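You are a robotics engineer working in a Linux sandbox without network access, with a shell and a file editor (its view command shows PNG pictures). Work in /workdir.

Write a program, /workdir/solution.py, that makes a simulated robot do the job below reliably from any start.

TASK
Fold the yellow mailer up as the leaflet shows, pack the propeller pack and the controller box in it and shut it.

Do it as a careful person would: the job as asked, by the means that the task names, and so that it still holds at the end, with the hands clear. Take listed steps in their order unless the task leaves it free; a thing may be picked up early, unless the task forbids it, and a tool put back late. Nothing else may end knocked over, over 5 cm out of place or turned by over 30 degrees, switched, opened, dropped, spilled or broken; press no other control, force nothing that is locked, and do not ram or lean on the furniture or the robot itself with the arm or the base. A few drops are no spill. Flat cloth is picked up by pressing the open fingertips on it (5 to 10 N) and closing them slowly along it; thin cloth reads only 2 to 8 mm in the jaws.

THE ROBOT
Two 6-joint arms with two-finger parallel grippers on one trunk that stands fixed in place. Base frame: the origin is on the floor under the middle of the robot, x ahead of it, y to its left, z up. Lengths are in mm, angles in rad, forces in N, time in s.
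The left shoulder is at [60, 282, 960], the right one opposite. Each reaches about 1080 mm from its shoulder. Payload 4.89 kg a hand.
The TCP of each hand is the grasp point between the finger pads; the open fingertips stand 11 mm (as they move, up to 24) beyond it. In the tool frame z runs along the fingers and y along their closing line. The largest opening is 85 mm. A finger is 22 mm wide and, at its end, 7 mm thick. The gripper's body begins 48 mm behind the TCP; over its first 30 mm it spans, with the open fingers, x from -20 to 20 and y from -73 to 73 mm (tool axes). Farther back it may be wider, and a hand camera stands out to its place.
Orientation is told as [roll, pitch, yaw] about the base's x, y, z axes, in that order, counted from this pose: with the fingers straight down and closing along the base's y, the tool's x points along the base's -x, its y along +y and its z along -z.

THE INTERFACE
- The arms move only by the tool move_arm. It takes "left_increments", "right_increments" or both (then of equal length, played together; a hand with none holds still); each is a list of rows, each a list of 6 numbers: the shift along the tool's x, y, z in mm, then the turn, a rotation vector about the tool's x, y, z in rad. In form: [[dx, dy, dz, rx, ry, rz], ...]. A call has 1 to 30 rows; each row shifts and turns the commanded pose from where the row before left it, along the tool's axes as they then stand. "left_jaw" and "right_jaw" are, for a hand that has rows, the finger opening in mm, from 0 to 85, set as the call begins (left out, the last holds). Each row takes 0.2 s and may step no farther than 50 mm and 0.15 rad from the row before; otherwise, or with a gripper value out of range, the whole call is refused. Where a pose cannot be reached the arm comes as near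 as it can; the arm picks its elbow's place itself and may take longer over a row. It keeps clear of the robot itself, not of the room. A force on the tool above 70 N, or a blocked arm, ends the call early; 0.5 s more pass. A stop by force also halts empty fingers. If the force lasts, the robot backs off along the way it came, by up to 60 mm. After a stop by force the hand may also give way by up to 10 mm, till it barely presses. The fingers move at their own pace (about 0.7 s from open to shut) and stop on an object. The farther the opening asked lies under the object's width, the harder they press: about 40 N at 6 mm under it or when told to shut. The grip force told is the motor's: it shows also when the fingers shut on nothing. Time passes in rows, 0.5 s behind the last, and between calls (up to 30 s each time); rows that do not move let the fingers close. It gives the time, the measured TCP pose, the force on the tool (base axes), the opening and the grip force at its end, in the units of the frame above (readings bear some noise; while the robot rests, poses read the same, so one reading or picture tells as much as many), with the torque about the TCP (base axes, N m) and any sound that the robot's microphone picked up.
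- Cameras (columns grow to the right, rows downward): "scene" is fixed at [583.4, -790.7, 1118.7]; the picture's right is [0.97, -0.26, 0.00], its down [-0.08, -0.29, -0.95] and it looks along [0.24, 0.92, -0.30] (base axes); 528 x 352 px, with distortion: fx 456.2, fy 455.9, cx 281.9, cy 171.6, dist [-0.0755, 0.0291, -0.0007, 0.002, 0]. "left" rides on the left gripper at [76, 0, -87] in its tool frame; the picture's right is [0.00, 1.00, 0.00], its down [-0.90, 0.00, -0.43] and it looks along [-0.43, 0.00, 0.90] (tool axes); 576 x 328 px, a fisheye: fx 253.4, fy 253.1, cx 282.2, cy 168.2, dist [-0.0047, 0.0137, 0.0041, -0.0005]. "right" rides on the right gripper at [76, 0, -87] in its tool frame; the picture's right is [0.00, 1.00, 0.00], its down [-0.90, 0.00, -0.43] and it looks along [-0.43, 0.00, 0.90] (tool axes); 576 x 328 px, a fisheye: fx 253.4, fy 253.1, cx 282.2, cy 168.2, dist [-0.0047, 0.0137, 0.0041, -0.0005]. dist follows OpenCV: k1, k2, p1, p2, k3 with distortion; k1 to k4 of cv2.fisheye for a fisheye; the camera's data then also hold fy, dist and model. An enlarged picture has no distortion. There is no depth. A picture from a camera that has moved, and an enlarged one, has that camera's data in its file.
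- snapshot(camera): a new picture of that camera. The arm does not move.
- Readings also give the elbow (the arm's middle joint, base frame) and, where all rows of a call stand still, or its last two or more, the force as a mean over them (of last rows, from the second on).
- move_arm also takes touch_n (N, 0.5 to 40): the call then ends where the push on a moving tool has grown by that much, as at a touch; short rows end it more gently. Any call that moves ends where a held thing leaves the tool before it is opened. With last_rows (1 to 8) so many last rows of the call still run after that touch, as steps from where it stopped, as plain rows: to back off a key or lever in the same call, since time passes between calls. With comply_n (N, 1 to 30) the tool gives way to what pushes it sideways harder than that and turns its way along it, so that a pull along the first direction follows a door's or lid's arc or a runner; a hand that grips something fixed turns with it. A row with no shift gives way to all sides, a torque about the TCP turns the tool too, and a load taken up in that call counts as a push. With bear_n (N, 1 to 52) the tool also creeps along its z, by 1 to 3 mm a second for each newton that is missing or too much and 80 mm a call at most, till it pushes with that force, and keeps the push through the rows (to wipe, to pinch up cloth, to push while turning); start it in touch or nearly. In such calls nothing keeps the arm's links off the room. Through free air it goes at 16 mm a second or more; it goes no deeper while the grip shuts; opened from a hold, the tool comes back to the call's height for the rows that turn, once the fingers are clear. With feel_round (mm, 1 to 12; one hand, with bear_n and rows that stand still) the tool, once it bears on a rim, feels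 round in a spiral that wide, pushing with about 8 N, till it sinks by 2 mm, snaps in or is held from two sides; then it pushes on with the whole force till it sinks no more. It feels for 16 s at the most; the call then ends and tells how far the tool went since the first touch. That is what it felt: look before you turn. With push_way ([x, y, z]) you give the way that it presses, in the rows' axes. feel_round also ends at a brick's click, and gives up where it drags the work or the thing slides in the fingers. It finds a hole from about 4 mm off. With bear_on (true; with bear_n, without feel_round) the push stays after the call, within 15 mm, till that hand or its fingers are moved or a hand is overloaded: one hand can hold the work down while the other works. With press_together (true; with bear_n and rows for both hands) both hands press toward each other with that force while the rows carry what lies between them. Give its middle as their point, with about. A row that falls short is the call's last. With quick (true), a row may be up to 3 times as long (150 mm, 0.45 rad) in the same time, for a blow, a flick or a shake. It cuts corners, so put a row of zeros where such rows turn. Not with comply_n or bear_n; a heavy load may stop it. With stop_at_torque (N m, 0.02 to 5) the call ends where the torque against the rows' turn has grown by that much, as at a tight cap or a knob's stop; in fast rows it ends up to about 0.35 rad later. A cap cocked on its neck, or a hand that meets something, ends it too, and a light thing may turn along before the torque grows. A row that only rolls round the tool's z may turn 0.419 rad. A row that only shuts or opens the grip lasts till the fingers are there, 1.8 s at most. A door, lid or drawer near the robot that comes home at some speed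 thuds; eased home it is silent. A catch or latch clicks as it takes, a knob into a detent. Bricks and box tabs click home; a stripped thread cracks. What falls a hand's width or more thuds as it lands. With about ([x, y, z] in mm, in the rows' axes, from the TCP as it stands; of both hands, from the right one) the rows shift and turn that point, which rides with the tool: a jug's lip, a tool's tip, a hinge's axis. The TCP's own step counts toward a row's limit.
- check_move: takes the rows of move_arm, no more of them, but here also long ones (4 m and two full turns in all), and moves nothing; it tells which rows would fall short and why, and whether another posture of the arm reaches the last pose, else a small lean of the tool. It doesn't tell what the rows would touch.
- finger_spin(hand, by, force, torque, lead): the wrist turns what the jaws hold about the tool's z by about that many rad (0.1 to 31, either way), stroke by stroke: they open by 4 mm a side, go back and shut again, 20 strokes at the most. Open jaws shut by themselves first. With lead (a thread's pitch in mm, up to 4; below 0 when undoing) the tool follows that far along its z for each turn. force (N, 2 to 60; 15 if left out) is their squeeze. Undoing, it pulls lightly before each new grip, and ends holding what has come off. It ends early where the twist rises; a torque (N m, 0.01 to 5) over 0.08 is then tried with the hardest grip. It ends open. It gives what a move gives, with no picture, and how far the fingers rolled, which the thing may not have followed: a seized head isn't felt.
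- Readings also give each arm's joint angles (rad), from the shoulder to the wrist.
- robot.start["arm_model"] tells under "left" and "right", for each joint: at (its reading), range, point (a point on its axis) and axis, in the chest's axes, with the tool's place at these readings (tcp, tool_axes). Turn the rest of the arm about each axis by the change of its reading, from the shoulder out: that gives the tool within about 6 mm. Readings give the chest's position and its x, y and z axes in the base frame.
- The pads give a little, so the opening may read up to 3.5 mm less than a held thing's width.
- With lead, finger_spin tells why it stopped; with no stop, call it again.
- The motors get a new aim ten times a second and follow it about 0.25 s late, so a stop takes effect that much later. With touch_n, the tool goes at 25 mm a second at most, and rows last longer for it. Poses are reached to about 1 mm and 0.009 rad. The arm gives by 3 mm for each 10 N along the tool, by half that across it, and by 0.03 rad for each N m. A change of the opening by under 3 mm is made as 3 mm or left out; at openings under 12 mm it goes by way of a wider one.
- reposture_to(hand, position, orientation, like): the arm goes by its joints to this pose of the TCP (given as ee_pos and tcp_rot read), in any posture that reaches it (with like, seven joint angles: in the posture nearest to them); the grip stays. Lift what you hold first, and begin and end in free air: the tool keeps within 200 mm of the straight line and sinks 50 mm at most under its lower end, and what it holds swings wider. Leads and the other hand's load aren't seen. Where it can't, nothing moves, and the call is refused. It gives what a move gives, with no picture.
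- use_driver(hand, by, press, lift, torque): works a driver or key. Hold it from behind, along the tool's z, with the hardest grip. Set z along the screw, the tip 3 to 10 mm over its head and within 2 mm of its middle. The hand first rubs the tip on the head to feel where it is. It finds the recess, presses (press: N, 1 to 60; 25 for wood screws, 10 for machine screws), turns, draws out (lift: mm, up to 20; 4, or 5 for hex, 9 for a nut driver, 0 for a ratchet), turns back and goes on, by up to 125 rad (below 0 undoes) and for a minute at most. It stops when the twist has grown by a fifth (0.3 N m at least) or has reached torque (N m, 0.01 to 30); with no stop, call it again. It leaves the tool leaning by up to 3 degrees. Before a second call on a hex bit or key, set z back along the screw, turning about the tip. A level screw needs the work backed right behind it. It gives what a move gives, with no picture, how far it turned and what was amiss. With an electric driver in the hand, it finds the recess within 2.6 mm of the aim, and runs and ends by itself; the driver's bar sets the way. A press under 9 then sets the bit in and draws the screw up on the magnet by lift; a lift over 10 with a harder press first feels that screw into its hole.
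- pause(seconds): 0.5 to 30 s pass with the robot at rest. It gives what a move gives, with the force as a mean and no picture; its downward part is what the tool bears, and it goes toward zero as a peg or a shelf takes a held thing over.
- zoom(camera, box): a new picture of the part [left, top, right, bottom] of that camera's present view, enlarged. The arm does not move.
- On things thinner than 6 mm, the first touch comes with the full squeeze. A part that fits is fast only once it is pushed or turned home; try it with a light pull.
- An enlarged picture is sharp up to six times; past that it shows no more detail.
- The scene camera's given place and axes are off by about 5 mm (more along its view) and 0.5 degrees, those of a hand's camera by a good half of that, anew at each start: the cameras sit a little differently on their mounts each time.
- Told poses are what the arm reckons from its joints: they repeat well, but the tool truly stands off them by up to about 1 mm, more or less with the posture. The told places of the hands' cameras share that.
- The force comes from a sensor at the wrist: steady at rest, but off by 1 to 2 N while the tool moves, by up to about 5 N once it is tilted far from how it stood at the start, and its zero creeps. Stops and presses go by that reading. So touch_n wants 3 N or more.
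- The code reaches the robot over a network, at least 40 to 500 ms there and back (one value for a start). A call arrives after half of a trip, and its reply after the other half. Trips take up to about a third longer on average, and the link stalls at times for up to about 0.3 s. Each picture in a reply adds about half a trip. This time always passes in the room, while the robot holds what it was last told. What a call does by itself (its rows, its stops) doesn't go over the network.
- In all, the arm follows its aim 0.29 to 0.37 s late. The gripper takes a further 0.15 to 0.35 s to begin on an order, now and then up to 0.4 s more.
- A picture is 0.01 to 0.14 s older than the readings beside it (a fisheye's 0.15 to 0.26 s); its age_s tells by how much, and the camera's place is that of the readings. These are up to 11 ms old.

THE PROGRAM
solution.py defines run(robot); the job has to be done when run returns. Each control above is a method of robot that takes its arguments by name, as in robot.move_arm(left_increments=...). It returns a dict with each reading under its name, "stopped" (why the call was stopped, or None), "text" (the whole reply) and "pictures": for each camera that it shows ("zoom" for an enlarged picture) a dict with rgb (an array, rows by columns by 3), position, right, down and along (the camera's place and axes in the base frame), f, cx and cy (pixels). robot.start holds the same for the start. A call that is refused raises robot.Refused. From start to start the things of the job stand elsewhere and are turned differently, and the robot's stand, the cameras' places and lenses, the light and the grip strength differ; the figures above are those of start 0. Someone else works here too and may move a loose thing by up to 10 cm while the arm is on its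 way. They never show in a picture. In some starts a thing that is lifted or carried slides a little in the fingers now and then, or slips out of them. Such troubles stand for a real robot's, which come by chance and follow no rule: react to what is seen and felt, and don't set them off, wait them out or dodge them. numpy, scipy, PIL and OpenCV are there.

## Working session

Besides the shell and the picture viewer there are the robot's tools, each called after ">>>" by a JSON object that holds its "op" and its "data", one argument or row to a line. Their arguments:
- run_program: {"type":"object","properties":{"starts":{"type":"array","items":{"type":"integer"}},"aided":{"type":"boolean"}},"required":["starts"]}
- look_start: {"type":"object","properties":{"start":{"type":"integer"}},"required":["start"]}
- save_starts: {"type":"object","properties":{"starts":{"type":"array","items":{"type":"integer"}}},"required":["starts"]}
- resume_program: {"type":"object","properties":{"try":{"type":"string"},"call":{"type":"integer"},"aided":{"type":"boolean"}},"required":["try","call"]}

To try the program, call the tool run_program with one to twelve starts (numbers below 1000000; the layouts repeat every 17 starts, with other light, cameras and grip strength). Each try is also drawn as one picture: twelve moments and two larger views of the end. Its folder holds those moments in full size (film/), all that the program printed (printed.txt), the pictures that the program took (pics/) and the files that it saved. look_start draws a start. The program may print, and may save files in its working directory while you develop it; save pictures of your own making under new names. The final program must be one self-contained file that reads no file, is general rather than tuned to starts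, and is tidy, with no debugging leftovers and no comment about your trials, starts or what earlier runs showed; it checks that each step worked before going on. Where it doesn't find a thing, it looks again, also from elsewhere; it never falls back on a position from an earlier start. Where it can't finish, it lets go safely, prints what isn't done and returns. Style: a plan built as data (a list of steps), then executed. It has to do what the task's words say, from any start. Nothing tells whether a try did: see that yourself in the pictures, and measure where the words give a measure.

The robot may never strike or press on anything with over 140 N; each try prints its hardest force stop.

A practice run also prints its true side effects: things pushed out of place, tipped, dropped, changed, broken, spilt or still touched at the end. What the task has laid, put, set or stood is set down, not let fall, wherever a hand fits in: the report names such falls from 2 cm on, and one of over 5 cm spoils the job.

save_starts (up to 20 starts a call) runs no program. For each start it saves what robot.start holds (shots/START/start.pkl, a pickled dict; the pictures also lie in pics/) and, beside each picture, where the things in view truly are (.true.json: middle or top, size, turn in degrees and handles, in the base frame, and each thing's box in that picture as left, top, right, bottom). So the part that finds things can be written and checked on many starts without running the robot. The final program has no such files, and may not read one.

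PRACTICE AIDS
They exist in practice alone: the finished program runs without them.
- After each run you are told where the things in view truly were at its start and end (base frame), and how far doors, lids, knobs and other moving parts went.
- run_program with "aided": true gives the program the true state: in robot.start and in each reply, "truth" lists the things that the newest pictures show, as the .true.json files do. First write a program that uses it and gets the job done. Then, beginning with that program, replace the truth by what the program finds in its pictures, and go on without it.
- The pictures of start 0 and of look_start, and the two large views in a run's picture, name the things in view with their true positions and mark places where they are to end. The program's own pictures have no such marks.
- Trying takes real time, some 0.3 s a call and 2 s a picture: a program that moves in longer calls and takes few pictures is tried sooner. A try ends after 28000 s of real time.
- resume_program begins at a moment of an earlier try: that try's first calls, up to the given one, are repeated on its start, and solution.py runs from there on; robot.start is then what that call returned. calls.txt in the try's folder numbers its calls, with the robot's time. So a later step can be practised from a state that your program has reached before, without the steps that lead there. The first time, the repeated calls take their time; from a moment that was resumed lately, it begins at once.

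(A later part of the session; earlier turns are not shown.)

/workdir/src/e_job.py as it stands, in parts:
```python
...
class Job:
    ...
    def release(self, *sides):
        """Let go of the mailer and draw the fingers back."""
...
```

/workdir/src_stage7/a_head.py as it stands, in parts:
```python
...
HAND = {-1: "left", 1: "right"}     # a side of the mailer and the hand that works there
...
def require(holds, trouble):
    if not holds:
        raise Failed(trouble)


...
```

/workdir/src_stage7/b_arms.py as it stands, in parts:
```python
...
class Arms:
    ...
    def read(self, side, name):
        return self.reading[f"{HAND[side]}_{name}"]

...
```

View /tmp/m.png

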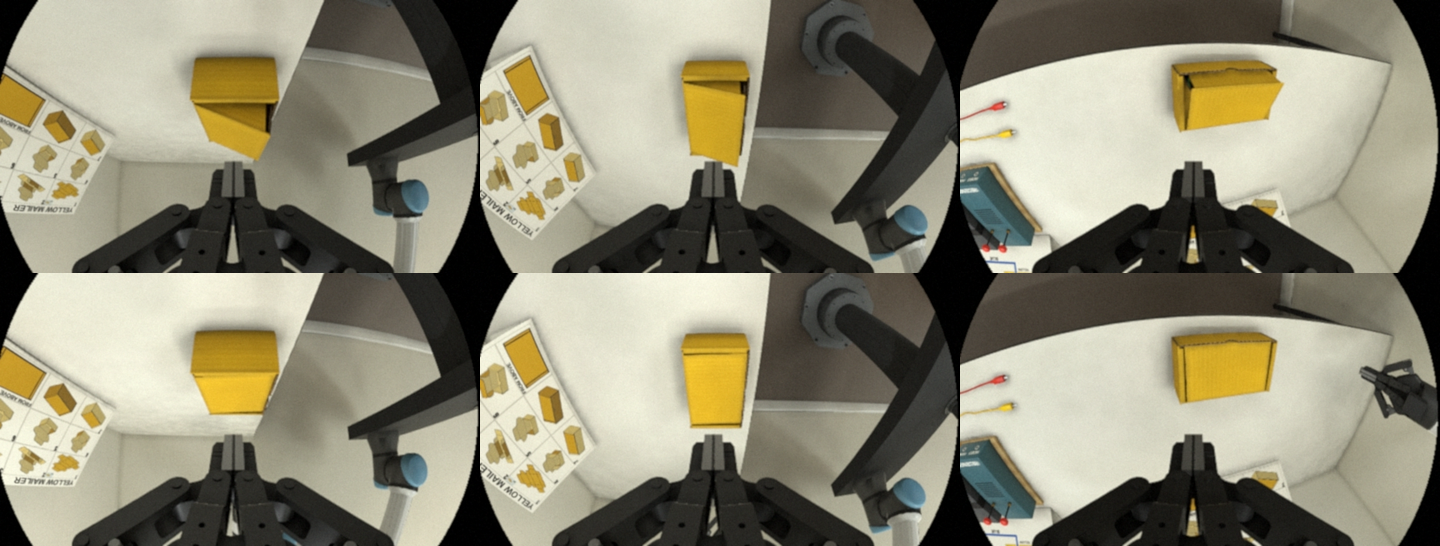

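```bash
cd /workdir; wc -l src/*.py; cat src/a_head.py src/b_arms.py
```

```text
   94 src/a_head.py
  104 src/b_arms.py
   68 src/c_shapes.py
  214 src/d_eyes.py
  634 src/e_job.py
 1114 total
"""Fold a roll-end mailer, pack two small boxes in it and shut it, with two hands.

The mailer's frame has its origin on the table under the middle of its floor,
u to the right, v toward the lid and z up.  Lengths are in mm, angles in degrees.
"""
from collections import namedtuple

import cv2
import numpy as np
from scipy import ndimage
from scipy.spatial.transform import Rotation

X, Y, Z = np.eye(3)
TABLE = 750.0
CARD = 3.0                          # the card's thickness
HAND = {-1: "left", 1: "right"}     # a side of the mailer and the hand that works there
SHOULDER = {-1: (60, 282, 960), 1: (60, -282, 960)}
STIFFNESS = 2.4                     # N for each mm that a hand is sent into something


class Failed(Exception):
    """A step could not be done."""


def require(holds, trouble):
    if not holds:
        raise Failed(trouble)


def vec(*parts):
    return np.array(parts, float)


def unit(a):
    return a / np.linalg.norm(a)


def sin(a):
    return np.sin(np.radians(a))


def cos(a):
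    return np.cos(np.radians(a))


def rot(axis, angle):
    return Rotation.from_rotvec(unit(np.asarray(axis, float)) * np.radians(angle)).as_matrix()


def wrap(angle, period=360):
    return (angle + period / 2) % period - period / 2


def span(first, last, step):
    """Evenly spaced values from first to last, no farther apart than step."""
    return np.linspace(first, last, int(np.ceil(abs(last - first) / step)) + 1)


class Frame:
    """A place and a turn on the table."""

    def __init__(self, x, y, yaw):
        self.origin, self.yaw, self.axes = vec(x, y, TABLE), yaw, rot(Z, yaw)

    def moved(self, x, y, yaw):
        return Frame(self.origin[0] + x, self.origin[1] + y, self.yaw + yaw)

    def slid(self, shift, turn=0):
        """This frame shifted along its own axes, and turned."""
        return Frame(*self.world(shift)[:2], self.yaw + turn)

    def world(self, points):
        return self.origin + np.asarray(points, float) @ self.axes.T

    def local(self, points):
        return (np.asarray(points, float) - self.origin) @ self.axes

    def facing(self, point):
        """This frame or its half turn, whichever has the point behind it."""
        return self.moved(0, 0, 180 if self.local(point)[0] > 0 else 0)

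    def like(self, other):
        """This frame or its half turn, whichever is turned more like the other."""
        return Frame(*self.origin[:2], other.yaw + wrap(self.yaw - other.yaw, 180))

    def pose(self, tip, axes, jaw=0):
        """The TCP pose that puts the point between the fingertips at tip."""
        axes = self.axes @ axes
        return self.world(tip) - finger_length(jaw) * axes[:, 2], axes


ROOM = Frame(0, 0, -90)             # the axes of a mailer whose lid points away from the robot


# ---------------------------------------------------------------- the hands

def finger_length(jaw):
    """How far the fingertips stand beyond the TCP at this opening."""
    return np.sqrt(57.1 ** 2 - (jaw / 2 - 5.4) ** 2) - 33.0


def lean(to_u=0, to_v=0, camera=(0, -1)):
    """Tool axes for fingers that point down from a wrist leaning so far toward u and v."""
    z = -unit(vec(np.tan(np.radians(to_u)), np.tan(np.radians(to_v)), 1))
    x = vec(*camera, 0)
    x = unit(x - z * (x @ z))
    return np.column_stack([x, np.cross(z, x), z])


def lowest(axes, normal=Z):
    """How far the foremost corner of shut fingertips stands out toward a face with this normal."""
    return 11 * abs(normal @ axes[:, 0]) + 7 * abs(normal @ axes[:, 1])


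def between(start, way, step, turn):
    """The poses along a list of poses, no farther apart than step and turn."""
    poses = []
    for end in way:
        shift = end[0] - start[0]
        spin = Rotation.from_matrix(start[1].T @ end[1]).as_rotvec()
        n = int(max(1, np.ceil(np.linalg.norm(shift) / step), np.ceil(np.degrees(np.linalg.norm(spin)) / turn)))
        poses += [(start[0] + shift * i / n, start[1] @ Rotation.from_rotvec(spin * i / n).as_matrix())
                  for i in range(1, n + 1)]
        start = end
    return poses


class Arms:
    """Moves the hands through lists of poses, and keeps track of the commanded ones."""

    def __init__(self, robot):
        self.robot, self.reading = robot, robot.start
        self.aim = {side: self.measured(side) for side in HAND}
        self.jaw = {side: self.read(side, "grip_width") for side in HAND}

    def read(self, side, name):
        return self.reading[f"{HAND[side]}_{name}"]

    def measured(self, side):
        axes = Rotation.from_euler("xyz", self.read(side, "tcp_rot")).as_matrix() @ np.diag([-1.0, 1, -1])
        return vec(*self.read(side, "ee_pos")), axes

    def tip(self, side):
        place, axes = self.measured(side)
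        return place + finger_length(self.jaw[side]) * axes[:, 2]

    def rows(self, side, poses):
        rows, (place, axes) = [], self.aim[side]
        for new_place, new_axes in poses:
            spin = Rotation.from_matrix(axes.T @ new_axes).as_rotvec()
            rows.append([float(x) for x in (*(axes.T @ (new_place - place)), *spin)])
            place, axes = new_place, new_axes
        return rows

    def move(self, ways, jaws=None, step=40, turn=8, rest=0, **options):
        """Play the hands' ways together; tells why the move was stopped, if it was."""
        paths = {side: between(self.aim[side], way, step, turn) or [self.aim[side]] for side, way in ways.items()}
        count = max(map(len, paths.values())) + rest
        for side, jaw in (jaws or {}).items():
            self.jaw[side] = options[HAND[side] + "_jaw"] = float(jaw)
        for first in range(0, count, 30):
            parts = {side: (path + path[-1:] * count)[first:min(first + 30, count)] for side, path in paths.items()}
            rows = {HAND[side] + "_increments": self.rows(side, part) for side, part in parts.items()}
            self.reading = self.robot.move_arm(**rows, **options)
            stopped = self.reading["stopped"] or ("out of reach" in self.reading["text"] and "out of reach")
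            if stopped:
                self.aim = {side: self.measured(side) for side in HAND}
                return stopped
            self.aim.update({side: part[-1] for side, part in parts.items()})
        return None

    def together(self, ways, jaws=None, **options):
        """Move the hands; being stopped on the way is a failure."""
        stopped = self.move(ways, jaws, **options)
        require(not stopped, stopped)

    def go(self, side, *way, jaw=None, **options):
        self.together({side: way}, None if jaw is None else {side: jaw}, **options)

    def nudge(self, side, pose, jaw, **options):
        """A short move of fingers that work on yielding card, which may seem to slip from them."""
        goal = {-side: [self.aim[-side]], side: [pose]}
        stopped = self.move({side: [pose]}, {side: jaw}, **options)
        for _ in range(3):
            if stopped and "left the tool" in stopped:
                stopped = self.move(goal, {side: jaw}, **options)
        require(not stopped, stopped)

    def unwound(self, side):
        """A way that rolls the hand in place, back to the middle of its wrist's range."""
        (place, axes), roll = self.aim[side], np.degrees(self.read(side, "joint angles")[-1])
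        return [(place, axes @ rot(Z, -side * roll * part)) for part in (0.5, 1)]

    def shifted(self, side, shift):
        return self.aim[side][0] + shift, self.aim[side][1]

    def wait(self, seconds):
        self.reading = self.robot.pause(seconds=seconds)
```

```bash
cd /workdir; cat src/e_job.py
```

```text
# ---------------------------------------------------------------- the job

MIDDLE = -10.0      # the y at which the mailer is folded: there both wrists have room at its sides
# Pairs of hand poses (tip and axes in ROOM) from which the table is searched.
OUTLOOKS = [
    {-1: ((-300, 600, 400), lean(0, -3)), 1: ((200, 600, 400), lean(0, -3))},
    {-1: ((-330, 760, 350), lean(-12, 0, camera=(-1, 0))), 1: ((260, 760, 350), lean(12, 0, camera=(1, 0)))},
    {-1: ((-170, 680, 300), lean(-8, -8)), 1: ((110, 680, 300), lean(8, -8))},
    {-1: ((-420, 780, 300), lean(0, -12)), 1: ((330, 780, 300), lean(0, -12))},
    {-1: ((-230, 820, 300), lean(0, -12)), 1: ((110, 820, 300), lean(0, -12))},
]


class Job:
    def __init__(self, robot):
        self.robot, self.arms = robot, Arms(robot)
        self.mounts = {side: np.zeros(6) for side in HAND}      # how each camera sits off its told place
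        self.edge = self.bare = None                            # the table's near edge and a plan of its bare parts
        self.box, self.folds = None, {}                         # the mailer's frame and the angles of its creases
        self.items = {}                                         # the items' frames
        self.holding = set()                                    # the hands that grip the mailer
        self.loads = {}                                         # for a hand that carries an item: it and the grasp
        self.attempt = 0                                        # how often the present step has failed

    # ------------------------------------------------------------ moving about

    def at(self, tip, axes, jaw=0):
        return self.box.pose(tip, axes, jaw)

    def risen(self, side, height):
        """The hand's pose straight above where it is, with its tip at least so high over the table."""
        return self.arms.shifted(side, max(0, TABLE + height - self.arms.tip(side)[2]) * Z)

    def hover(self, side, tip, axes, jaw=0, height=130):
        """Rise, cross over at a safe height and come down to tip."""
        over = self.at((tip[0], tip[1], max(height, tip[2])), axes, jaw)
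        self.arms.go(side, self.risen(side, height), over, self.at(tip, axes, jaw), jaw=jaw)

    def aside(self, side):
        """Take a free hand out of the other's way."""
        self.hover(side, (side * 250, -30, 150), lean(side * 20, 0, camera=(side, 0)), height=150)

    def press(self, side, u, v, axes, height, jaw=0, force=35):
        """Hold the card down with the fingertips."""
        level = CARD + lowest(axes)
        self.hover(side, (u, v, level + 6), axes, jaw, height)
        self.arms.go(side, self.at((u, v, level - force / STIFFNESS), axes, jaw), step=4, rest=1)
        require(self.arms.read(side, "force")[2] > force / 3, "there is no card to hold down")

    def hold(self, side):
        """Grip the front wall with this hand alone and bear down on it."""
        arms, axes = self.arms, lean(side * 25, 0, camera=(side, 0))
        if side in self.holding:
            return
        self.release(-side)
        self.aside(-side)
        z, jaw = (47, 22) if self.folds.get(f"{HAND[side]} outer wall", 0) > 45 else (34, 30)
        self.hover(side, (side * 200, -53, 110), axes, jaw, height=110)
        arms.go(side, self.at((side * 50, -53, 100), axes, jaw), self.at((side * 50, -53, 75), axes, jaw))
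        arms.go(side, self.at((side * 32, -52, z), axes, jaw), step=15)
        self.holding.add(side)
        arms.go(side, jaw=0, rest=4)
        arms.go(side, arms.shifted(side, -5 * Z), step=3, rest=1)
        require(1.5 < arms.read(side, "grip_width") < 8, "the fingers missed the front wall")

    def release(self, *sides):
        """Let go of the mailer and draw the fingers back."""
        arms, sides = self.arms, self.holding.intersection(sides)
        if sides:
            arms.move({side: [arms.shifted(side, 4.5 * Z)] for side in sides})
            arms.move({side: [] for side in sides}, {side: 24 for side in sides}, rest=3)
            arms.move({side: [arms.shifted(side, -70 * arms.aim[side][1][:, 2])] for side in sides})
            self.holding -= sides

    def withdraw(self):
        """Set down what is carried, let go of the mailer and lift both hands clear."""
        arms = self.arms
        self.release(*HAND)
        for side in list(self.loads):
            self.unload(side)
        arms.move({side: [(arms.measured(side)[0] + 2 * Z, arms.aim[side][1])] for side in HAND}, rest=1)
        arms.move({side: [arms.shifted(side, -40 * arms.aim[side][1][:, 2])] for side in HAND})
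        arms.move({side: [self.risen(side, 270)] for side in HAND})
        arms.move({side: [*arms.unwound(side), ROOM.pose(*pose)] for side, pose in OUTLOOKS[0].items()})

    # ------------------------------------------------------------ looking

    def view(self, side):
        return View(self.robot.snapshot(camera=HAND[side])["pictures"][HAND[side]], self.mounts[side])

    def views_from(self, poses):
        self.arms.move({side: [self.risen(side, 260), ROOM.pose(*pose)] for side, pose in poses.items()},
                       {side: 0 for side in poses}, rest=3)
        return [self.view(side) for side in poses]

    def search(self, what, find, views=(), least=1):
        """What find makes of some views, or else of new ones from more and more outlooks; and those views."""
        found = find(views) if views else None
        if found is None:
            views = []
            for count, poses in enumerate(OUTLOOKS, 1):
                views += self.views_from(poses)
                found = find(views) if count >= least else None
                if found is not None:
                    break
        require(found is not None, f"the {what} is not to be seen")
        return found, views

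    def survey(self):
        """Find the flat blank, the table's edge and the items, and learn how the cameras sit."""
        frame, views = self.search("blank", find_blank, least=3)
        self.box, self.bare = calibrate(views, frame), plan_of(views, "white") > 0.5
        self.edge, _ = self.search("table's edge", find_edge, views)
        for item in (CONTROLLER, PROPELLERS):
            self.items[item], _ = self.search(item.name, lambda views: find_item(views, item), views)

    def inspect(self, side, wanted=()):
        """Look at the mailer with a free hand and note its place and folds, above all those wanted in some range."""
        expected = {name: np.mean(wanted[name]) for name in wanted}
        outlooks = [(120, 0, 270, lean(side * 18, 0, camera=(side, 0))), (120, -50, 270, lean(side * 15, -10))]
        if expected.get("lid", 0) > 45:     # a lid that stands ajar shows only from the side
            outlooks.insert(0, (170, 0, 160, lean(side * 48, 0, camera=(side, 0))))
        for shift in (0, 40):
            views = []
            for u, v, z, axes in outlooks:
                tip = side * (u + shift), v - shift, z + shift
                self.arms.go(side, self.risen(side, 260), self.at(tip, axes), jaw=0, rest=3)
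                views.append(self.view(side))
            found = follow_mailer(views, self.box, {**self.folds, **expected}, list(expected))
            if found:
                self.box, self.folds = found
                return views
        raise Failed("the mailer does not look as it should")

    def amiss(self, wanted, slack=0):
        """Which folds, as last seen, are outside their wanted ranges by more than the slack."""
        angles = {name: self.folds.get(name, 0) for name in wanted}
        return ", ".join(f"the {name} stands at {angles[name]:.0f} degrees"
                         for name, (low, high) in wanted.items() if not low - slack <= angles[name] <= high + slack)

    # ------------------------------------------------------------ carrying the items

    def side_of(self, item):
        return -1 if self.items[item].origin[1] > MIDDLE + 40 else 1

    def pick(self, side, item):
        """Take an item across its width, from the side of the shoulder, and lift it a little."""
        arms, width = self.arms, item.size[1]
        arms.go(side, *arms.unwound(side))
        for _ in range(5):
            frame = self.items[item].facing(SHOULDER[side])
            toward = frame.local(SHOULDER[side])[:2]
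            tilt = unit(toward) * np.clip((np.linalg.norm(toward) - 850) / 4, 0, 25)
            axes = lean(tilt[0], np.clip(tilt[1], -7, 7), camera=(-1, 0))
            height = max(45, min(110, arms.tip(side)[2] - TABLE))
            arms.go(side, *[frame.pose((0, 0, z), axes, width) for z in (height, 45)], jaw=85, rest=3)
            self.items[item], _ = self.search(item.name, lambda views: find_item(views, item), [self.view(side)])
            seen = self.items[item]
            if np.linalg.norm(seen.origin - frame.origin) < 8 and abs(wrap(seen.yaw - frame.yaw, 180)) < 8:
                break
        else:
            raise Failed(f"the {item.name} does not stay where it is seen")
        frame = seen.like(frame)
        self.grasp(side, item, frame, axes, level=0, spare=22)
        self.carry(side, (frame, 25))
        return frame

    def grasp(self, side, item, frame, axes, level, spare):
        """Come down round an item, with so much to spare between the fingers, and take hold of it."""
        arms, width = self.arms, item.size[1]
        arms.go(side, *[frame.pose((0, 0, level + z), axes, width) for z in (30, 12)], jaw=width + spare, step=10, rest=1)
        require(arms.read(side, "force")[2] < 6, f"the fingers do not get round the {item.name}")
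        arms.go(side, frame.pose((0, 0, level + 6), axes, width), rest=1)
        self.loads[side] = item, axes
        arms.go(side, jaw=width - 3, rest=4)

    def carry(self, side, *way, **options):
        """Take the item in this hand through frames, each with the level of its bottom."""
        item, axes = self.loads[side]
        width = item.size[1]
        self.arms.go(side, *[frame.pose((0, 0, 6 + level), axes, width) for frame, level in way], **options)
        self.items[item] = way[-1][0]
        require(width - 2 < self.arms.read(side, "grip_width") < width + 4, f"the {item.name} is not in the fingers")

    def set_down(self, side, frame, level):
        """Lower the carried item until it rests at this level, and let go of it."""
        arms, (item, _) = self.arms, self.loads[side]
        self.carry(side, (frame, level + 12), step=12, rest=1)
        require(arms.read(side, "force")[2] < 8, f"the {item.name} does not go down")
        self.carry(side, (frame, level - 0.5), step=4, rest=2)
        arms.go(side, jaw=item.size[1] + 7, rest=3)
        del self.loads[side]
        arms.go(side, self.risen(side, 110), step=25, rest=3)

    def unload(self, side):
        """Put back on the table, beside the mailer, what a hand may still carry."""
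        arms, (item, _) = self.arms, self.loads[side]
        frame = self.items[item]
        if arms.read(side, "grip_width") > item.size[1] - 2:
            arms.move({side: [self.risen(side, 85)]})
            arms.move({side: [arms.shifted(side, (frame.origin - arms.tip(side)) * (1, 1, 0))]})
            arms.move({side: [arms.shifted(side, (TABLE + 6 - arms.tip(side)[2]) * Z)]}, step=10, touch_n=6)
        arms.move({side: []}, {side: item.size[1] + 12}, rest=3)
        del self.loads[side]

    # ------------------------------------------------------------ making ready

    def next_stage(self, box):
        """Where one stroke takes the blank on its way to lie with its front wall over the table's edge."""
        turn = wrap(ROOM.yaw - box.yaw)
        step = np.clip(turn, -37, 37)
        return Frame(self.edge + 70 + min(abs(turn - step), 70), MIDDLE, box.yaw + step)

    def working_room(self):
        """A plan of where the blank will pass and the hands will work low over the table."""
        faces, box = [], self.box
        for _ in range(6):
            stage = self.next_stage(box)
            for part in span(0, 1, 0.125):
                faces += mailer_faces(box.moved(*(stage.origin - box.origin)[:2] * part, (stage.yaw - box.yaw) * part), {})
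            box = stage
        faces.append(box.world([(u, v, 0) for u, v in symmetric((280, -120), (280, 120))]))
        return ndimage.distance_transform_edt(~covered(faces)) * 2 < 20

    def park(self, item):
        """If an item lies in the way or far off, move it to a bare place beside the working room."""
        side, busy = self.side_of(item), self.working_room()
        frame, (length, width, _) = self.items[item], item.size
        place = covered(item_faces(frame, item))
        if not (busy & place).any() and np.linalg.norm(frame.local(SHOULDER[side])[:2]) < 860:
            return
        bare = self.bare | ndimage.binary_dilation(place, iterations=8)
        free = ndimage.minimum_filter(bare, (1, 24)) & ~busy & (PLAN_X[:, None] > self.edge + 30)
        spots = np.argwhere(ndimage.minimum_filter(free, (length // 2 + 12, width // 2 + 24)))
        spots = np.column_stack([PLAN_X[spots[:, 0]], PLAN_Y[spots[:, 1]]])
        spots = spots[(np.linalg.norm(spots - SHOULDER[side][:2], axis=1) < 855) & (side * (MIDDLE - spots[:, 1]) > 260)]
        if len(spots):
            goal = Frame(*min(spots, key=lambda spot: np.linalg.norm(spot - (self.edge + 200, MIDDLE - side * 370))), 0)
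            self.pick(side, item)
            self.carry(side, (goal, 25), step=30)
            self.set_down(side, goal, 0)

    def align(self):
        """Slide the blank, stroke by stroke under both hands' fingertips, to the table's edge."""
        arms = self.arms
        for _ in range(10):
            box, stage = self.box, self.next_stage(self.box)
            turn, shift = stage.yaw - box.yaw, stage.origin - box.origin
            if abs(turn) < 3 and abs(shift[0]) < 5 and abs(shift[1]) < 12:
                return
            turn, shift = 1.35 * turn, shift + np.clip(0.15 * shift, -8, 8)
            parts = span(0, 1, 1 / (3 + abs(turn) / 4 + np.linalg.norm(shift) / 8))
            frames = [Frame(*(box.origin + shift * part)[:2], ROOM.yaw + turn * (part - 0.5)) for part in parts]
            ways = {side: [frame.pose((side * 100, 0, 1), lean(side * 12, -12)) for frame in frames] for side in HAND}
            arms.together({side: [self.risen(side, 110), *[(way[0][0] + z * Z, way[0][1]) for z in (110, 12)]]
                           for side, way in ways.items()}, {side: 0 for side in HAND})
            arms.together({side: way[:1] for side, way in ways.items()}, step=4)
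            arms.together(ways, rest=1)
            self.box, _ = self.search("blank", find_blank, self.views_from(OUTLOOKS[2]))
        raise Failed("the blank does not follow the hands")

    # ------------------------------------------------------------ folding the tray
    # A crease keeps a little over half of its deepest bend, so each one is bent far past square.

    def back_wall(self):
        """Tip the blank over the table's edge, get a finger under the lid, and swing lid and back wall over.
< truncated lines 269-333 >
...end in (1, -1):
            self.ear(side, end)

    def square_back(self, side):
        """Push the back wall upright again, which has given way while its ears were bent."""
        def at(u, v, z):
            return self.at((side * u, v, z), lean(side * 58, 0, camera=(side, 0)))

        self.hold(-side)
        self.aside(side)
        self.arms.go(side, at(180, 85, 90), at(110, 85, 36), at(72, 85, 36))
        self.arms.go(side, at(72, 61 - 2 * self.attempt, 36), step=5, rest=3)
        self.arms.go(side, at(72, 80, 36), at(180, 80, 80))

    def side_wall(self, side):
        """Raise a side wall, roll it over the ears and pinch it shut; the hand goes on holding it."""
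        arms = self.arms
        self.hold(-side)
        self.aside(side)
        place, axes = arms.aim[-side]

        def tilt(angle):
            foot, turn = self.box.world((-side * 90, 0, 0)), rot(-side * self.box.axes[:, 1], angle)
            return foot + turn @ (place + 4 * Z - foot), turn @ axes

        def rise(angle):
            radius = np.interp(angle, (30, 70), (114, 99))
            out, up = radius * cos(angle) + 9 * sin(angle), radius * sin(angle) - 9 * cos(angle)
            return self.at((side * (88.3 + out), 0, 1.5 + up), lean(side * np.interp(angle, (30, 90), (45, 25))))

        def roll(angle, jaw=0):
            radius = 36 + jaw / 10
            out, up = radius * cos(angle) + 8 * sin(angle) + jaw / 2, radius * sin(angle) - 3 * cos(angle)
            return self.at((side * (88.3 + out), 0, 64.5 + up), lean(side * np.interp(angle, (105, 150), (25, 5))), jaw)

        self.hover(side, (side * 242, 0, 16), lean(side * 45), height=90)
        arms.go(-side, *map(tilt, span(0, 13, 2)))
        arms.go(side, rise(11))
        arms.go(-side, *map(tilt, span(13, 0, 2)), (place, axes))
        arms.go(side, *map(rise, span(11, 90, 6)), *map(roll, span(96, 152, 6)))
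        self.holding.add(side)
        for jaw in (21, 42, 62):
            arms.go(side, roll(152, jaw), jaw=jaw, step=6, rest=2)
        arms.go(side, self.at((side * 80, 0, 60), lean(side * 3), 62), self.at((side * 76, 0, 42), lean(), 62), step=6)
        for jaw, z in ((42, 38), (42, 20), (32, 18), (24, 18), (18, 18), (13, 18)):
            arms.nudge(side, self.at((side * (91.5 - jaw / 2), 0, z), lean(), jaw), jaw, step=4, rest=2)
        arms.nudge(side, self.at((side * 85, 25, 30), lean(0, -40), 13), 13, step=5, turn=4)
        for jaw, z in ((0, 30), (0, 22), (13, 10), (0, 16)):
            arms.nudge(side, self.at((side * 85, 25, z), lean(0, -40)), jaw, step=4, rest=4)
        require(7.5 < arms.read(side, "grip_width") < 12, f"the {HAND[side]} wall is not three layers thick")
        self.release(-side)

    def seat(self, side):
        """Press a side wall's top down, so that its tab snaps into the floor."""
        arms, axes = self.arms, lean(side * 5)
        self.release(*HAND)
        self.aside(-side)
        self.hover(side, (side * 84, 0, 76), axes, height=100)
        arms.go(side, self.at((side * 84, 0, 58), axes), step=3, rest=4)
        height = arms.tip(side)[2] - TABLE
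        self.hover(side, (side * 180, -30, 130), axes)
        require(62 < height < 68.5, f"the {HAND[side]} wall is {height:.0f} mm high")

    # ------------------------------------------------------------ packing

    def lid_back(self):
        """How far the open lid leans back from upright."""
        return 90 - self.folds["back wall"] - self.folds["lid"]

    @staticmethod
    def on_lid(back, u, along, ahead=0):
        """A point of the lid when it leans back by so much from upright."""
        return vec(0, 52, 64.3) + rot(X, -back) @ (u, -ahead, along)

    def open_lid(self):
        """Bend the lid back, so that a hand has room in the tray."""
        arms, axes = self.arms, lean(25, -25)

        def arc(back):
            return self.at(self.on_lid(back, 20, 85, 1.5 + lowest(axes, rot(X, -back) @ Y)), axes)

        self.hold(-1)
        self.aside(1)
        arms.go(1, arc(-20), *map(arc, span(-20, 42, 6)), jaw=0)
        arms.wait(4)
        arms.go(1, *map(arc, span(42, -5, 12)), self.at((60, -10, 180), axes))

    def berth(self, side, item, u=0):
        """The frame in which this hand lays an item in the mailer, or holds it so far to the side of that."""
        return self.box.slid((u, item.v, 0), item.turn).facing(self.box.world((side * 1000, -1000, 0)))

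    def fetch(self, side, item):
        """Bring an item from the table to over the mailer; gives the frame in which it is to go down."""
        self.aside(side)
        taken, beside = self.pick(side, item), self.berth(side, item, side * 250)
        self.carry(side, (Frame(*taken.origin[:2], 0), 25), (beside, 25), step=30)
        self.inspect(-side)
        self.aside(-side)
        self.carry(side, (beside, 75), rest=3)
        seen = find_item([self.view(side)], item, 75, near=beside)
        require(seen is not None, f"the {item.name} hangs askew in the fingers")
        slid = beside.local(seen.origin)[0]
        require(abs(slid) < item.size[0] / 3, f"the {item.name} has slid in the fingers")
        goal = self.berth(side, item).slid(-slid * X)
        self.carry(side, (goal, 75), step=30)
        self.items[item] = beside
        return goal

    def pack(self, item):
        """Lay an item in the middle of the mailer, clear of where the wings and the tuck flap will go."""
        arms, side = self.arms, self.side_of(item)
        views = self.inspect(-side)
        for _ in range(4):
            goal, lying = self.berth(side, item), find_item(views, item, item.level, near=self.box)
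            if lying is None or (np.abs(self.box.local(lying.origin)[:2]) > (70, 40)).any():
                goal = self.fetch(side, item)
            elif (np.abs(goal.local(np.vstack(item_faces(lying, item)))[:, :2]) < np.add(item.size[:2], item.play) / 2).all():
                return
            else:
                lying, axes = lying.like(goal), lean(camera=(-1, 0))
                self.aside(-side)
                self.aside(side)
                arms.go(side, lying.pose((0, 0, 110), axes), jaw=item.size[1] + 12)
                self.grasp(side, item, lying, axes, item.level, spare=12)
                self.carry(side, (lying, item.level + 12))
            self.set_down(side, goal, item.level)
            views = [self.view(side)]
            self.aside(side)
            views += self.inspect(side)
        raise Failed(f"the {item.name} does not lie right in the mailer")

    # ------------------------------------------------------------ shutting

    def tuck_flap(self):
        """Pinch the tuck flap and turn it forward, then push it on round with one finger."""
        arms = self.arms
        self.hold(-1)
        self.aside(1)
        back = self.lid_back()
        crease = self.on_lid(back, 25, 99.7)

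        def grip(angle, jaw=3):
            turn, axes = rot(X, angle), lean(np.interp(angle, (-15, 15), (32, 0)), 0, camera=(1, 0))
            return self.at(crease + 32 * turn[:, 2], turn @ axes, jaw)

        def push(angle):
            turn, tilt = rot(X, angle), rot(X, np.interp(angle, (70, 135), (70, 40)))
            return self.at(crease + turn @ (0, 1.5, 38) - 30 * tilt[:, 1], tilt @ lean(camera=(1, 0)), 60)

        first = np.clip(self.folds.get("tuck flap", 0) - back, -15, 70)
        firm, (place, axes) = max(first, 15), grip(first)
        arms.go(1, *[(place + self.box.axes @ (u, 0, 0), axes) for u in (220, 0)], jaw=80)
        for angle, jaw in ((first, 14), (firm, 14), (firm, 0)):
            arms.nudge(1, grip(angle), jaw, turn=5, rest=4)
        require(1.5 < arms.read(1, "grip_width") < 8, "the fingers missed the tuck flap")
        arms.go(1, *map(grip, span(firm, 70, 5)))
        arms.go(1, jaw=60, rest=4)
        arms.nudge(1, push(70), 60, step=10)
        arms.go(1, *map(push, span(70, 150, 6)), rest=8)
        arms.go(1, *map(push, span(150, 70, 14)))
        arms.go(1, arms.shifted(1, -70 * arms.aim[1][1][:, 2]))

    def wing(self, side):
        """Sweep a wing of the lid forward and round, then pinch it against the lid."""
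        arms = self.arms
        self.hold(-side)
        self.aside(side)
        back = self.lid_back()
        axes = rot(X, -back) @ lean(side * 55, 0, camera=(side, 0))

        def at(out, ahead, along, jaw=50):
            return self.at(self.on_lid(back, side * (83.3 + out), along, ahead - jaw / 2), axes, jaw)

        def arc(angle):
            radius, along = np.interp(angle, (70, 110), (44, 32)), np.interp(angle, (70, 110), (42, 52))
            ahead = radius * sin(angle) - 1.5 * cos(angle) - np.interp(angle, (80, 100), (7, 0))
            return at(radius * cos(angle) + 1.5 * sin(angle), ahead, along)

        arms.go(side, at(90, -24, 60), at(44, -24, 42), jaw=50)
        arms.go(side, *map(arc, span(0, 140, 8)), step=10)
        arms.nudge(side, at(-30, 10.5, 52, 12), 12, rest=12)
        arms.go(side, jaw=50, rest=3)
        arms.nudge(side, at(-10, 30, 52), 50, step=10)
        arms.go(side, at(40, 30, 70), at(100, 30, 110))

    def shut(self):
        """Bring the lid down with one hand while the other steers the tuck flap in behind the front wall."""
        arms, front = self.arms, lean(20, -45, camera=(0, 1))
        self.release(*HAND)
        self.aside(-1)
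        self.aside(1)
        start = self.lid_back()
        halfway = min(start, -30)

        def behind(back, gap=0):
            axes, normal = lean(np.interp(back, (-60, 10), (-22, -38)), 8), rot(X, -back) @ Y
            tip = self.on_lid(back, 0, np.interp(back, (-60, -30), (72, 86)))
            return self.at(tip + (1.5 + lowest(axes, normal) + gap) * normal, axes)

        def before(back, bend):
            turn, along = rot(X, bend - back), np.interp(back, (-72, -52), (19, 35))
            return self.at(self.on_lid(back, 0, 99.7) + turn @ (0, 1.5 + lowest(front, turn[:, 1]), along), front)

        place, axes = behind(start, 20)
        arms.go(-1, (place + self.box.axes @ (-150, 10, 10), axes), (place, axes), jaw=0)
        if start > halfway:     # the lid's crease is stiff at first, and the mailer has to be held against it
            self.hover(1, (20, -52, 72), front, height=110)
            arms.go(1, self.at((20, -52, 57), front), step=4, rest=1)
            arms.go(-1, *map(behind, span(start, -46, 4)), step=8, rest=10)
            arms.go(-1, *map(behind, span(-46, halfway, 4)))
            arms.go(1, *[self.at(tip, front) for tip in ((20, -52, 67), (10, -62, 76), (0, -95, 95))])
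        if start > -60:         # the flap is not behind the front wall yet
            arms.go(-1, behind(halfway), step=8)
            arms.go(1, self.at((0, -90, 165), front), before(halfway, 50))
            arms.go(1, *[before(halfway, bend) for bend in span(50, 110, 8)], step=8)
            backs = span(halfway, -72, 2)
            bends = np.interp(backs, (-72, -60, -45, -30), (110, 118, 118, 110))
            arms.together({-1: list(map(behind, backs)), 1: list(map(before, backs, bends))})
            arms.go(1, self.at((0, -110, 110), front), self.at((150, -110, 150), front))
        arms.go(-1, *map(behind, span(-72, -100, 2)), step=8)
        arms.wait(15)
        arms.go(-1, *map(behind, span(-100, -86, 0.8)))     # let up slowly, or the lid jumps open
        self.aside(-1)


# ---------------------------------------------------------------- the plan

# After a step's action, the hand named as its eye looks whether these folds lie in their ranges.
Step = namedtuple("Step", "what action arguments eye folds", defaults=((), None, {}))
LEFT, RIGHT = -1, 1


def ears_in(side):
    return {f"{HAND[side]} {end} ear": (65, 112) for end in ("back", "front")}


def wall_rolled(side):
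    return {f"{HAND[side]} outer wall": (80, 100), f"{HAND[side]} wall top": (40, 140), f"{HAND[side]} inner wall": (40, 140)}


MAKING_READY = [
    Step("find the blank and the items", Job.survey),
    Step("move the controller box out of the way", Job.park, (CONTROLLER,)),
    Step("move the propeller pack out of the way", Job.park, (PROPELLERS,)),
    Step("slide the blank to the table's edge", Job.align),
]
PLAN = 2 * MAKING_READY + [         # the second round sees to whatever has been shifted in the first
    Step("raise the back wall", Job.back_wall, (), LEFT, {"back wall": (85, 97), "lid": (-32, -8)}),
    Step("raise the front wall", Job.front_wall, (), LEFT, {"front wall": (78, 100)}),
    Step("fold in the left ears", Job.ears, (LEFT,), LEFT, ears_in(LEFT)),
    Step("fold in the right ears", Job.ears, (RIGHT,), RIGHT, ears_in(RIGHT)),
    Step("square the back wall", Job.square_back, (RIGHT,), RIGHT, {"back wall": (85, 99)}),
    Step("roll the right wall over its ears", Job.side_wall, (RIGHT,), LEFT, wall_rolled(RIGHT)),
    Step("roll the left wall over its ears", Job.side_wall, (LEFT,), RIGHT, wall_rolled(LEFT)),
    Step("open the lid wide", Job.open_lid, (), RIGHT, {"lid": (-32, -11)}),
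    Step("press the left wall home", Job.seat, (LEFT,), LEFT),
    Step("press the right wall home", Job.seat, (RIGHT,)),
    Step("pack the controller box", Job.pack, (CONTROLLER,)),
    Step("pack the propeller pack", Job.pack, (PROPELLERS,)),
    Step("fold the tuck flap", Job.tuck_flap, (), RIGHT, {"tuck flap": (65, 110)}),
    Step("fold the right wing", Job.wing, (RIGHT,), RIGHT, {"right wing": (70, 106)}),
    Step("fold the left wing", Job.wing, (LEFT,), LEFT, {"left wing": (70, 106)}),
    Step("shut the lid", Job.shut, (), RIGHT, {"lid": (83, 105), "tuck flap": (75, 105)}),
]
ATTEMPTS = 4
SLACK = 2           # a crease that has been worked again may stay so much more outside its range each time


def attempt(job, step):
    """Do a step, unless its folds are right already, and check it; after a failure, first see how things stand."""
    if job.attempt and not (job.folds or step.folds):
        job.survey()
    elif job.attempt:
        job.inspect(step.eye or RIGHT, step.folds)
    if step.folds and not job.amiss(step.folds):
        return
    step.action(job, *step.arguments)
    if step.eye:
        job.inspect(step.eye, step.folds)
        trouble = job.amiss(step.folds, SLACK * job.attempt)
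        require(not trouble, trouble)


def execute(job, plan):
    """Work through a plan, with a few attempts at each step; gives the steps that are not done."""
    for number, step in enumerate(plan):
        for job.attempt in range(ATTEMPTS):
            try:
                attempt(job, step)
                break
            except (Failed, job.robot.Refused) as trouble:
                print(f"Trouble with '{step.what}': {trouble}")
                job.withdraw()
        else:
            return plan[number:]
    job.withdraw()
    return []


def run(robot):
    left = execute(Job(robot), PLAN)
    print("Not done: " + "; ".join(step.what for step in left) if left else "The mailer is packed and shut.")
```

```bash
cd /workdir; python3 - <<'EOF'
p='src/e_job.py'
s=open(p).read()
a='''        require(1.5 < arms.read(1, "grip_width") < 8, "the fingers missed the tuck flap")
'''
b='''        require(1.5 < arms.read(1, "grip_width") < 14, "the fingers missed the tuck flap")
'''
assert a in s; s=s.replace(a,b)
a='''        arms = self.arms
        self.release(*HAND)
        for side in list(self.loads):
'''
b='''        arms = self.arms
        self.holding |= {side for side in HAND if side not in self.loads and 1.5 < arms.read(side, "grip_width") < 20}
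        self.release(*HAND)
        for side in list(self.loads):
'''
assert a in s; s=s.replace(a,b)
open(p,'w').write(s)
EOF
awk 'length>120{print FILENAME": "FNR": "length}' src/*.py; sed -n 266,336p src/e_job.py
```

```text
src/e_job.py: 174: 122
src/e_job.py: 223: 123
src/e_job.py: 239: 121
src/e_job.py: 291: 122
src/e_job.py: 450: 126
src/e_job.py: 571: 126
    # A crease keeps a little over half of its deepest bend, so each one is bent far past square.

    def back_wall(self):
        """Tip the blank over the table's edge, get a finger under the lid, and swing lid and back wall over.

        The lid meets the hand that holds the floor down and is bent back by it, out of the way of later steps.
        """
        arms, tipper = self.arms, lean(15, -25)

        def arc(angle):
            u, radius = np.interp(angle, (10, 80, 112), (-55, -48, -20)), np.interp(angle, (80, 112), (191, 50))
            roll = np.interp(angle, (10, 45), (0.4, 0))     # lifts the knuckle over the wing
            axes = lean(np.interp(angle, (10, 45, 100), (-56, -50, -25)),
                        np.interp(angle, (35, 95), (-5, 32)), camera=(1, roll))
            return self.at((u, 51.5 + radius * cos(angle), 1.5 + radius * sin(angle)), axes)

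        require(abs(self.folds.get("lid", 0)) < 45, "the lid has folded instead of the back wall")
        flat, peak = self.folds.get("back wall", 0) < 45, 158 + self.attempt
        if flat:
            self.align()
            self.hover(1, (30, -111, 14), tipper, height=90)
            arms.go(1, self.at((30, -111, -6), tipper), step=2, rest=1)
            place, axes = arc(4)
            arms.go(-1, *[(place + self.box.axes @ (-70, 0, z), axes) for z in (120, 2)], arc(4), jaw=0)
            arms.go(1, self.at((30, -111, 12), tipper), step=2)
        way_out = [self.at(tip, lean(-35, 26, camera=(1, 0))) for tip in ((-30, 72, 45), (-45, 106, 40), (-190, 106, 50))]
        way_out.append(self.at((-230, -40, 100), lean(-20, -20)))
        way_in = [*map(arc, span(4, 80, 7)), *map(arc, span(84, 116, 4))] if flat else way_out[::-1]
        self.press(1, 0, -30, lean(0, -32), height=40, jaw=85)
        arms.go(-1, *way_in, *map(arc, span(120, peak, 4)))
        arms.wait(10)
        arms.go(-1, *map(arc, span(peak, 120, 7)), *way_out)
        arms.go(1, self.risen(1, 25), step=10)

    def front_wall(self):
        """Lift the front wall from below, where it stands out over the table's edge."""
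        arms, axes = self.arms, lean(-20, -40)

        def arc(angle):
            radius = 54 if angle < 32 else 50
            return self.at((-45, -51.5, 1.5) + rot(X, -angle) @ (0, -radius, -9), axes)

        self.aside(-1)
        self.press(1, 30, 22, lean(15, -8), height=60)
        self.hover(-1, (-45, -135, -22), axes, height=60)
        arms.go(-1, self.at((-45, -108, -22), axes), *map(arc, span(-10, 30, 8)), *map(arc, span(35, 160, 6)), step=10)
        arms.wait(10)
        arms.go(-1, *map(arc, span(150, 70, 15)), self.at((-45, -110, 110), axes), self.at((-180, -80, 150), axes))

    def ear(self, side, end):
        """Sweep in the ear at this side of the back (1) or front (-1) wall."""
        def arc(angle):
            radius = np.interp(angle, (-70, -40), (48, 35))
            out, back = radius * cos(angle) + 10 * sin(angle), 10 * cos(angle) - radius * sin(angle)
            axes = lean(side * 48, -end * np.interp(angle, (35, 105), (0, 30)), camera=(side, 0))
            return self.at((side * (85 + out), end * (52.5 + back), 15), axes)

        def off(angle, out, up):
            place, axes = arc(angle)
            return place + self.box.axes @ (side * out, 0, up), axes

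        self.arms.go(side, off(-70, 80, 90), off(-70, 70, 20), jaw=0)
        self.arms.go(side, *map(arc, span(-70, 164, 9)), rest=10)
        self.arms.go(side, *map(arc, span(164, 60, 15)), off(60, 50, 90))

    def ears(self, side):
        self.hold(-side)
        self.aside(side)
        for end in (1, -1):
            self.ear(side, end)
```

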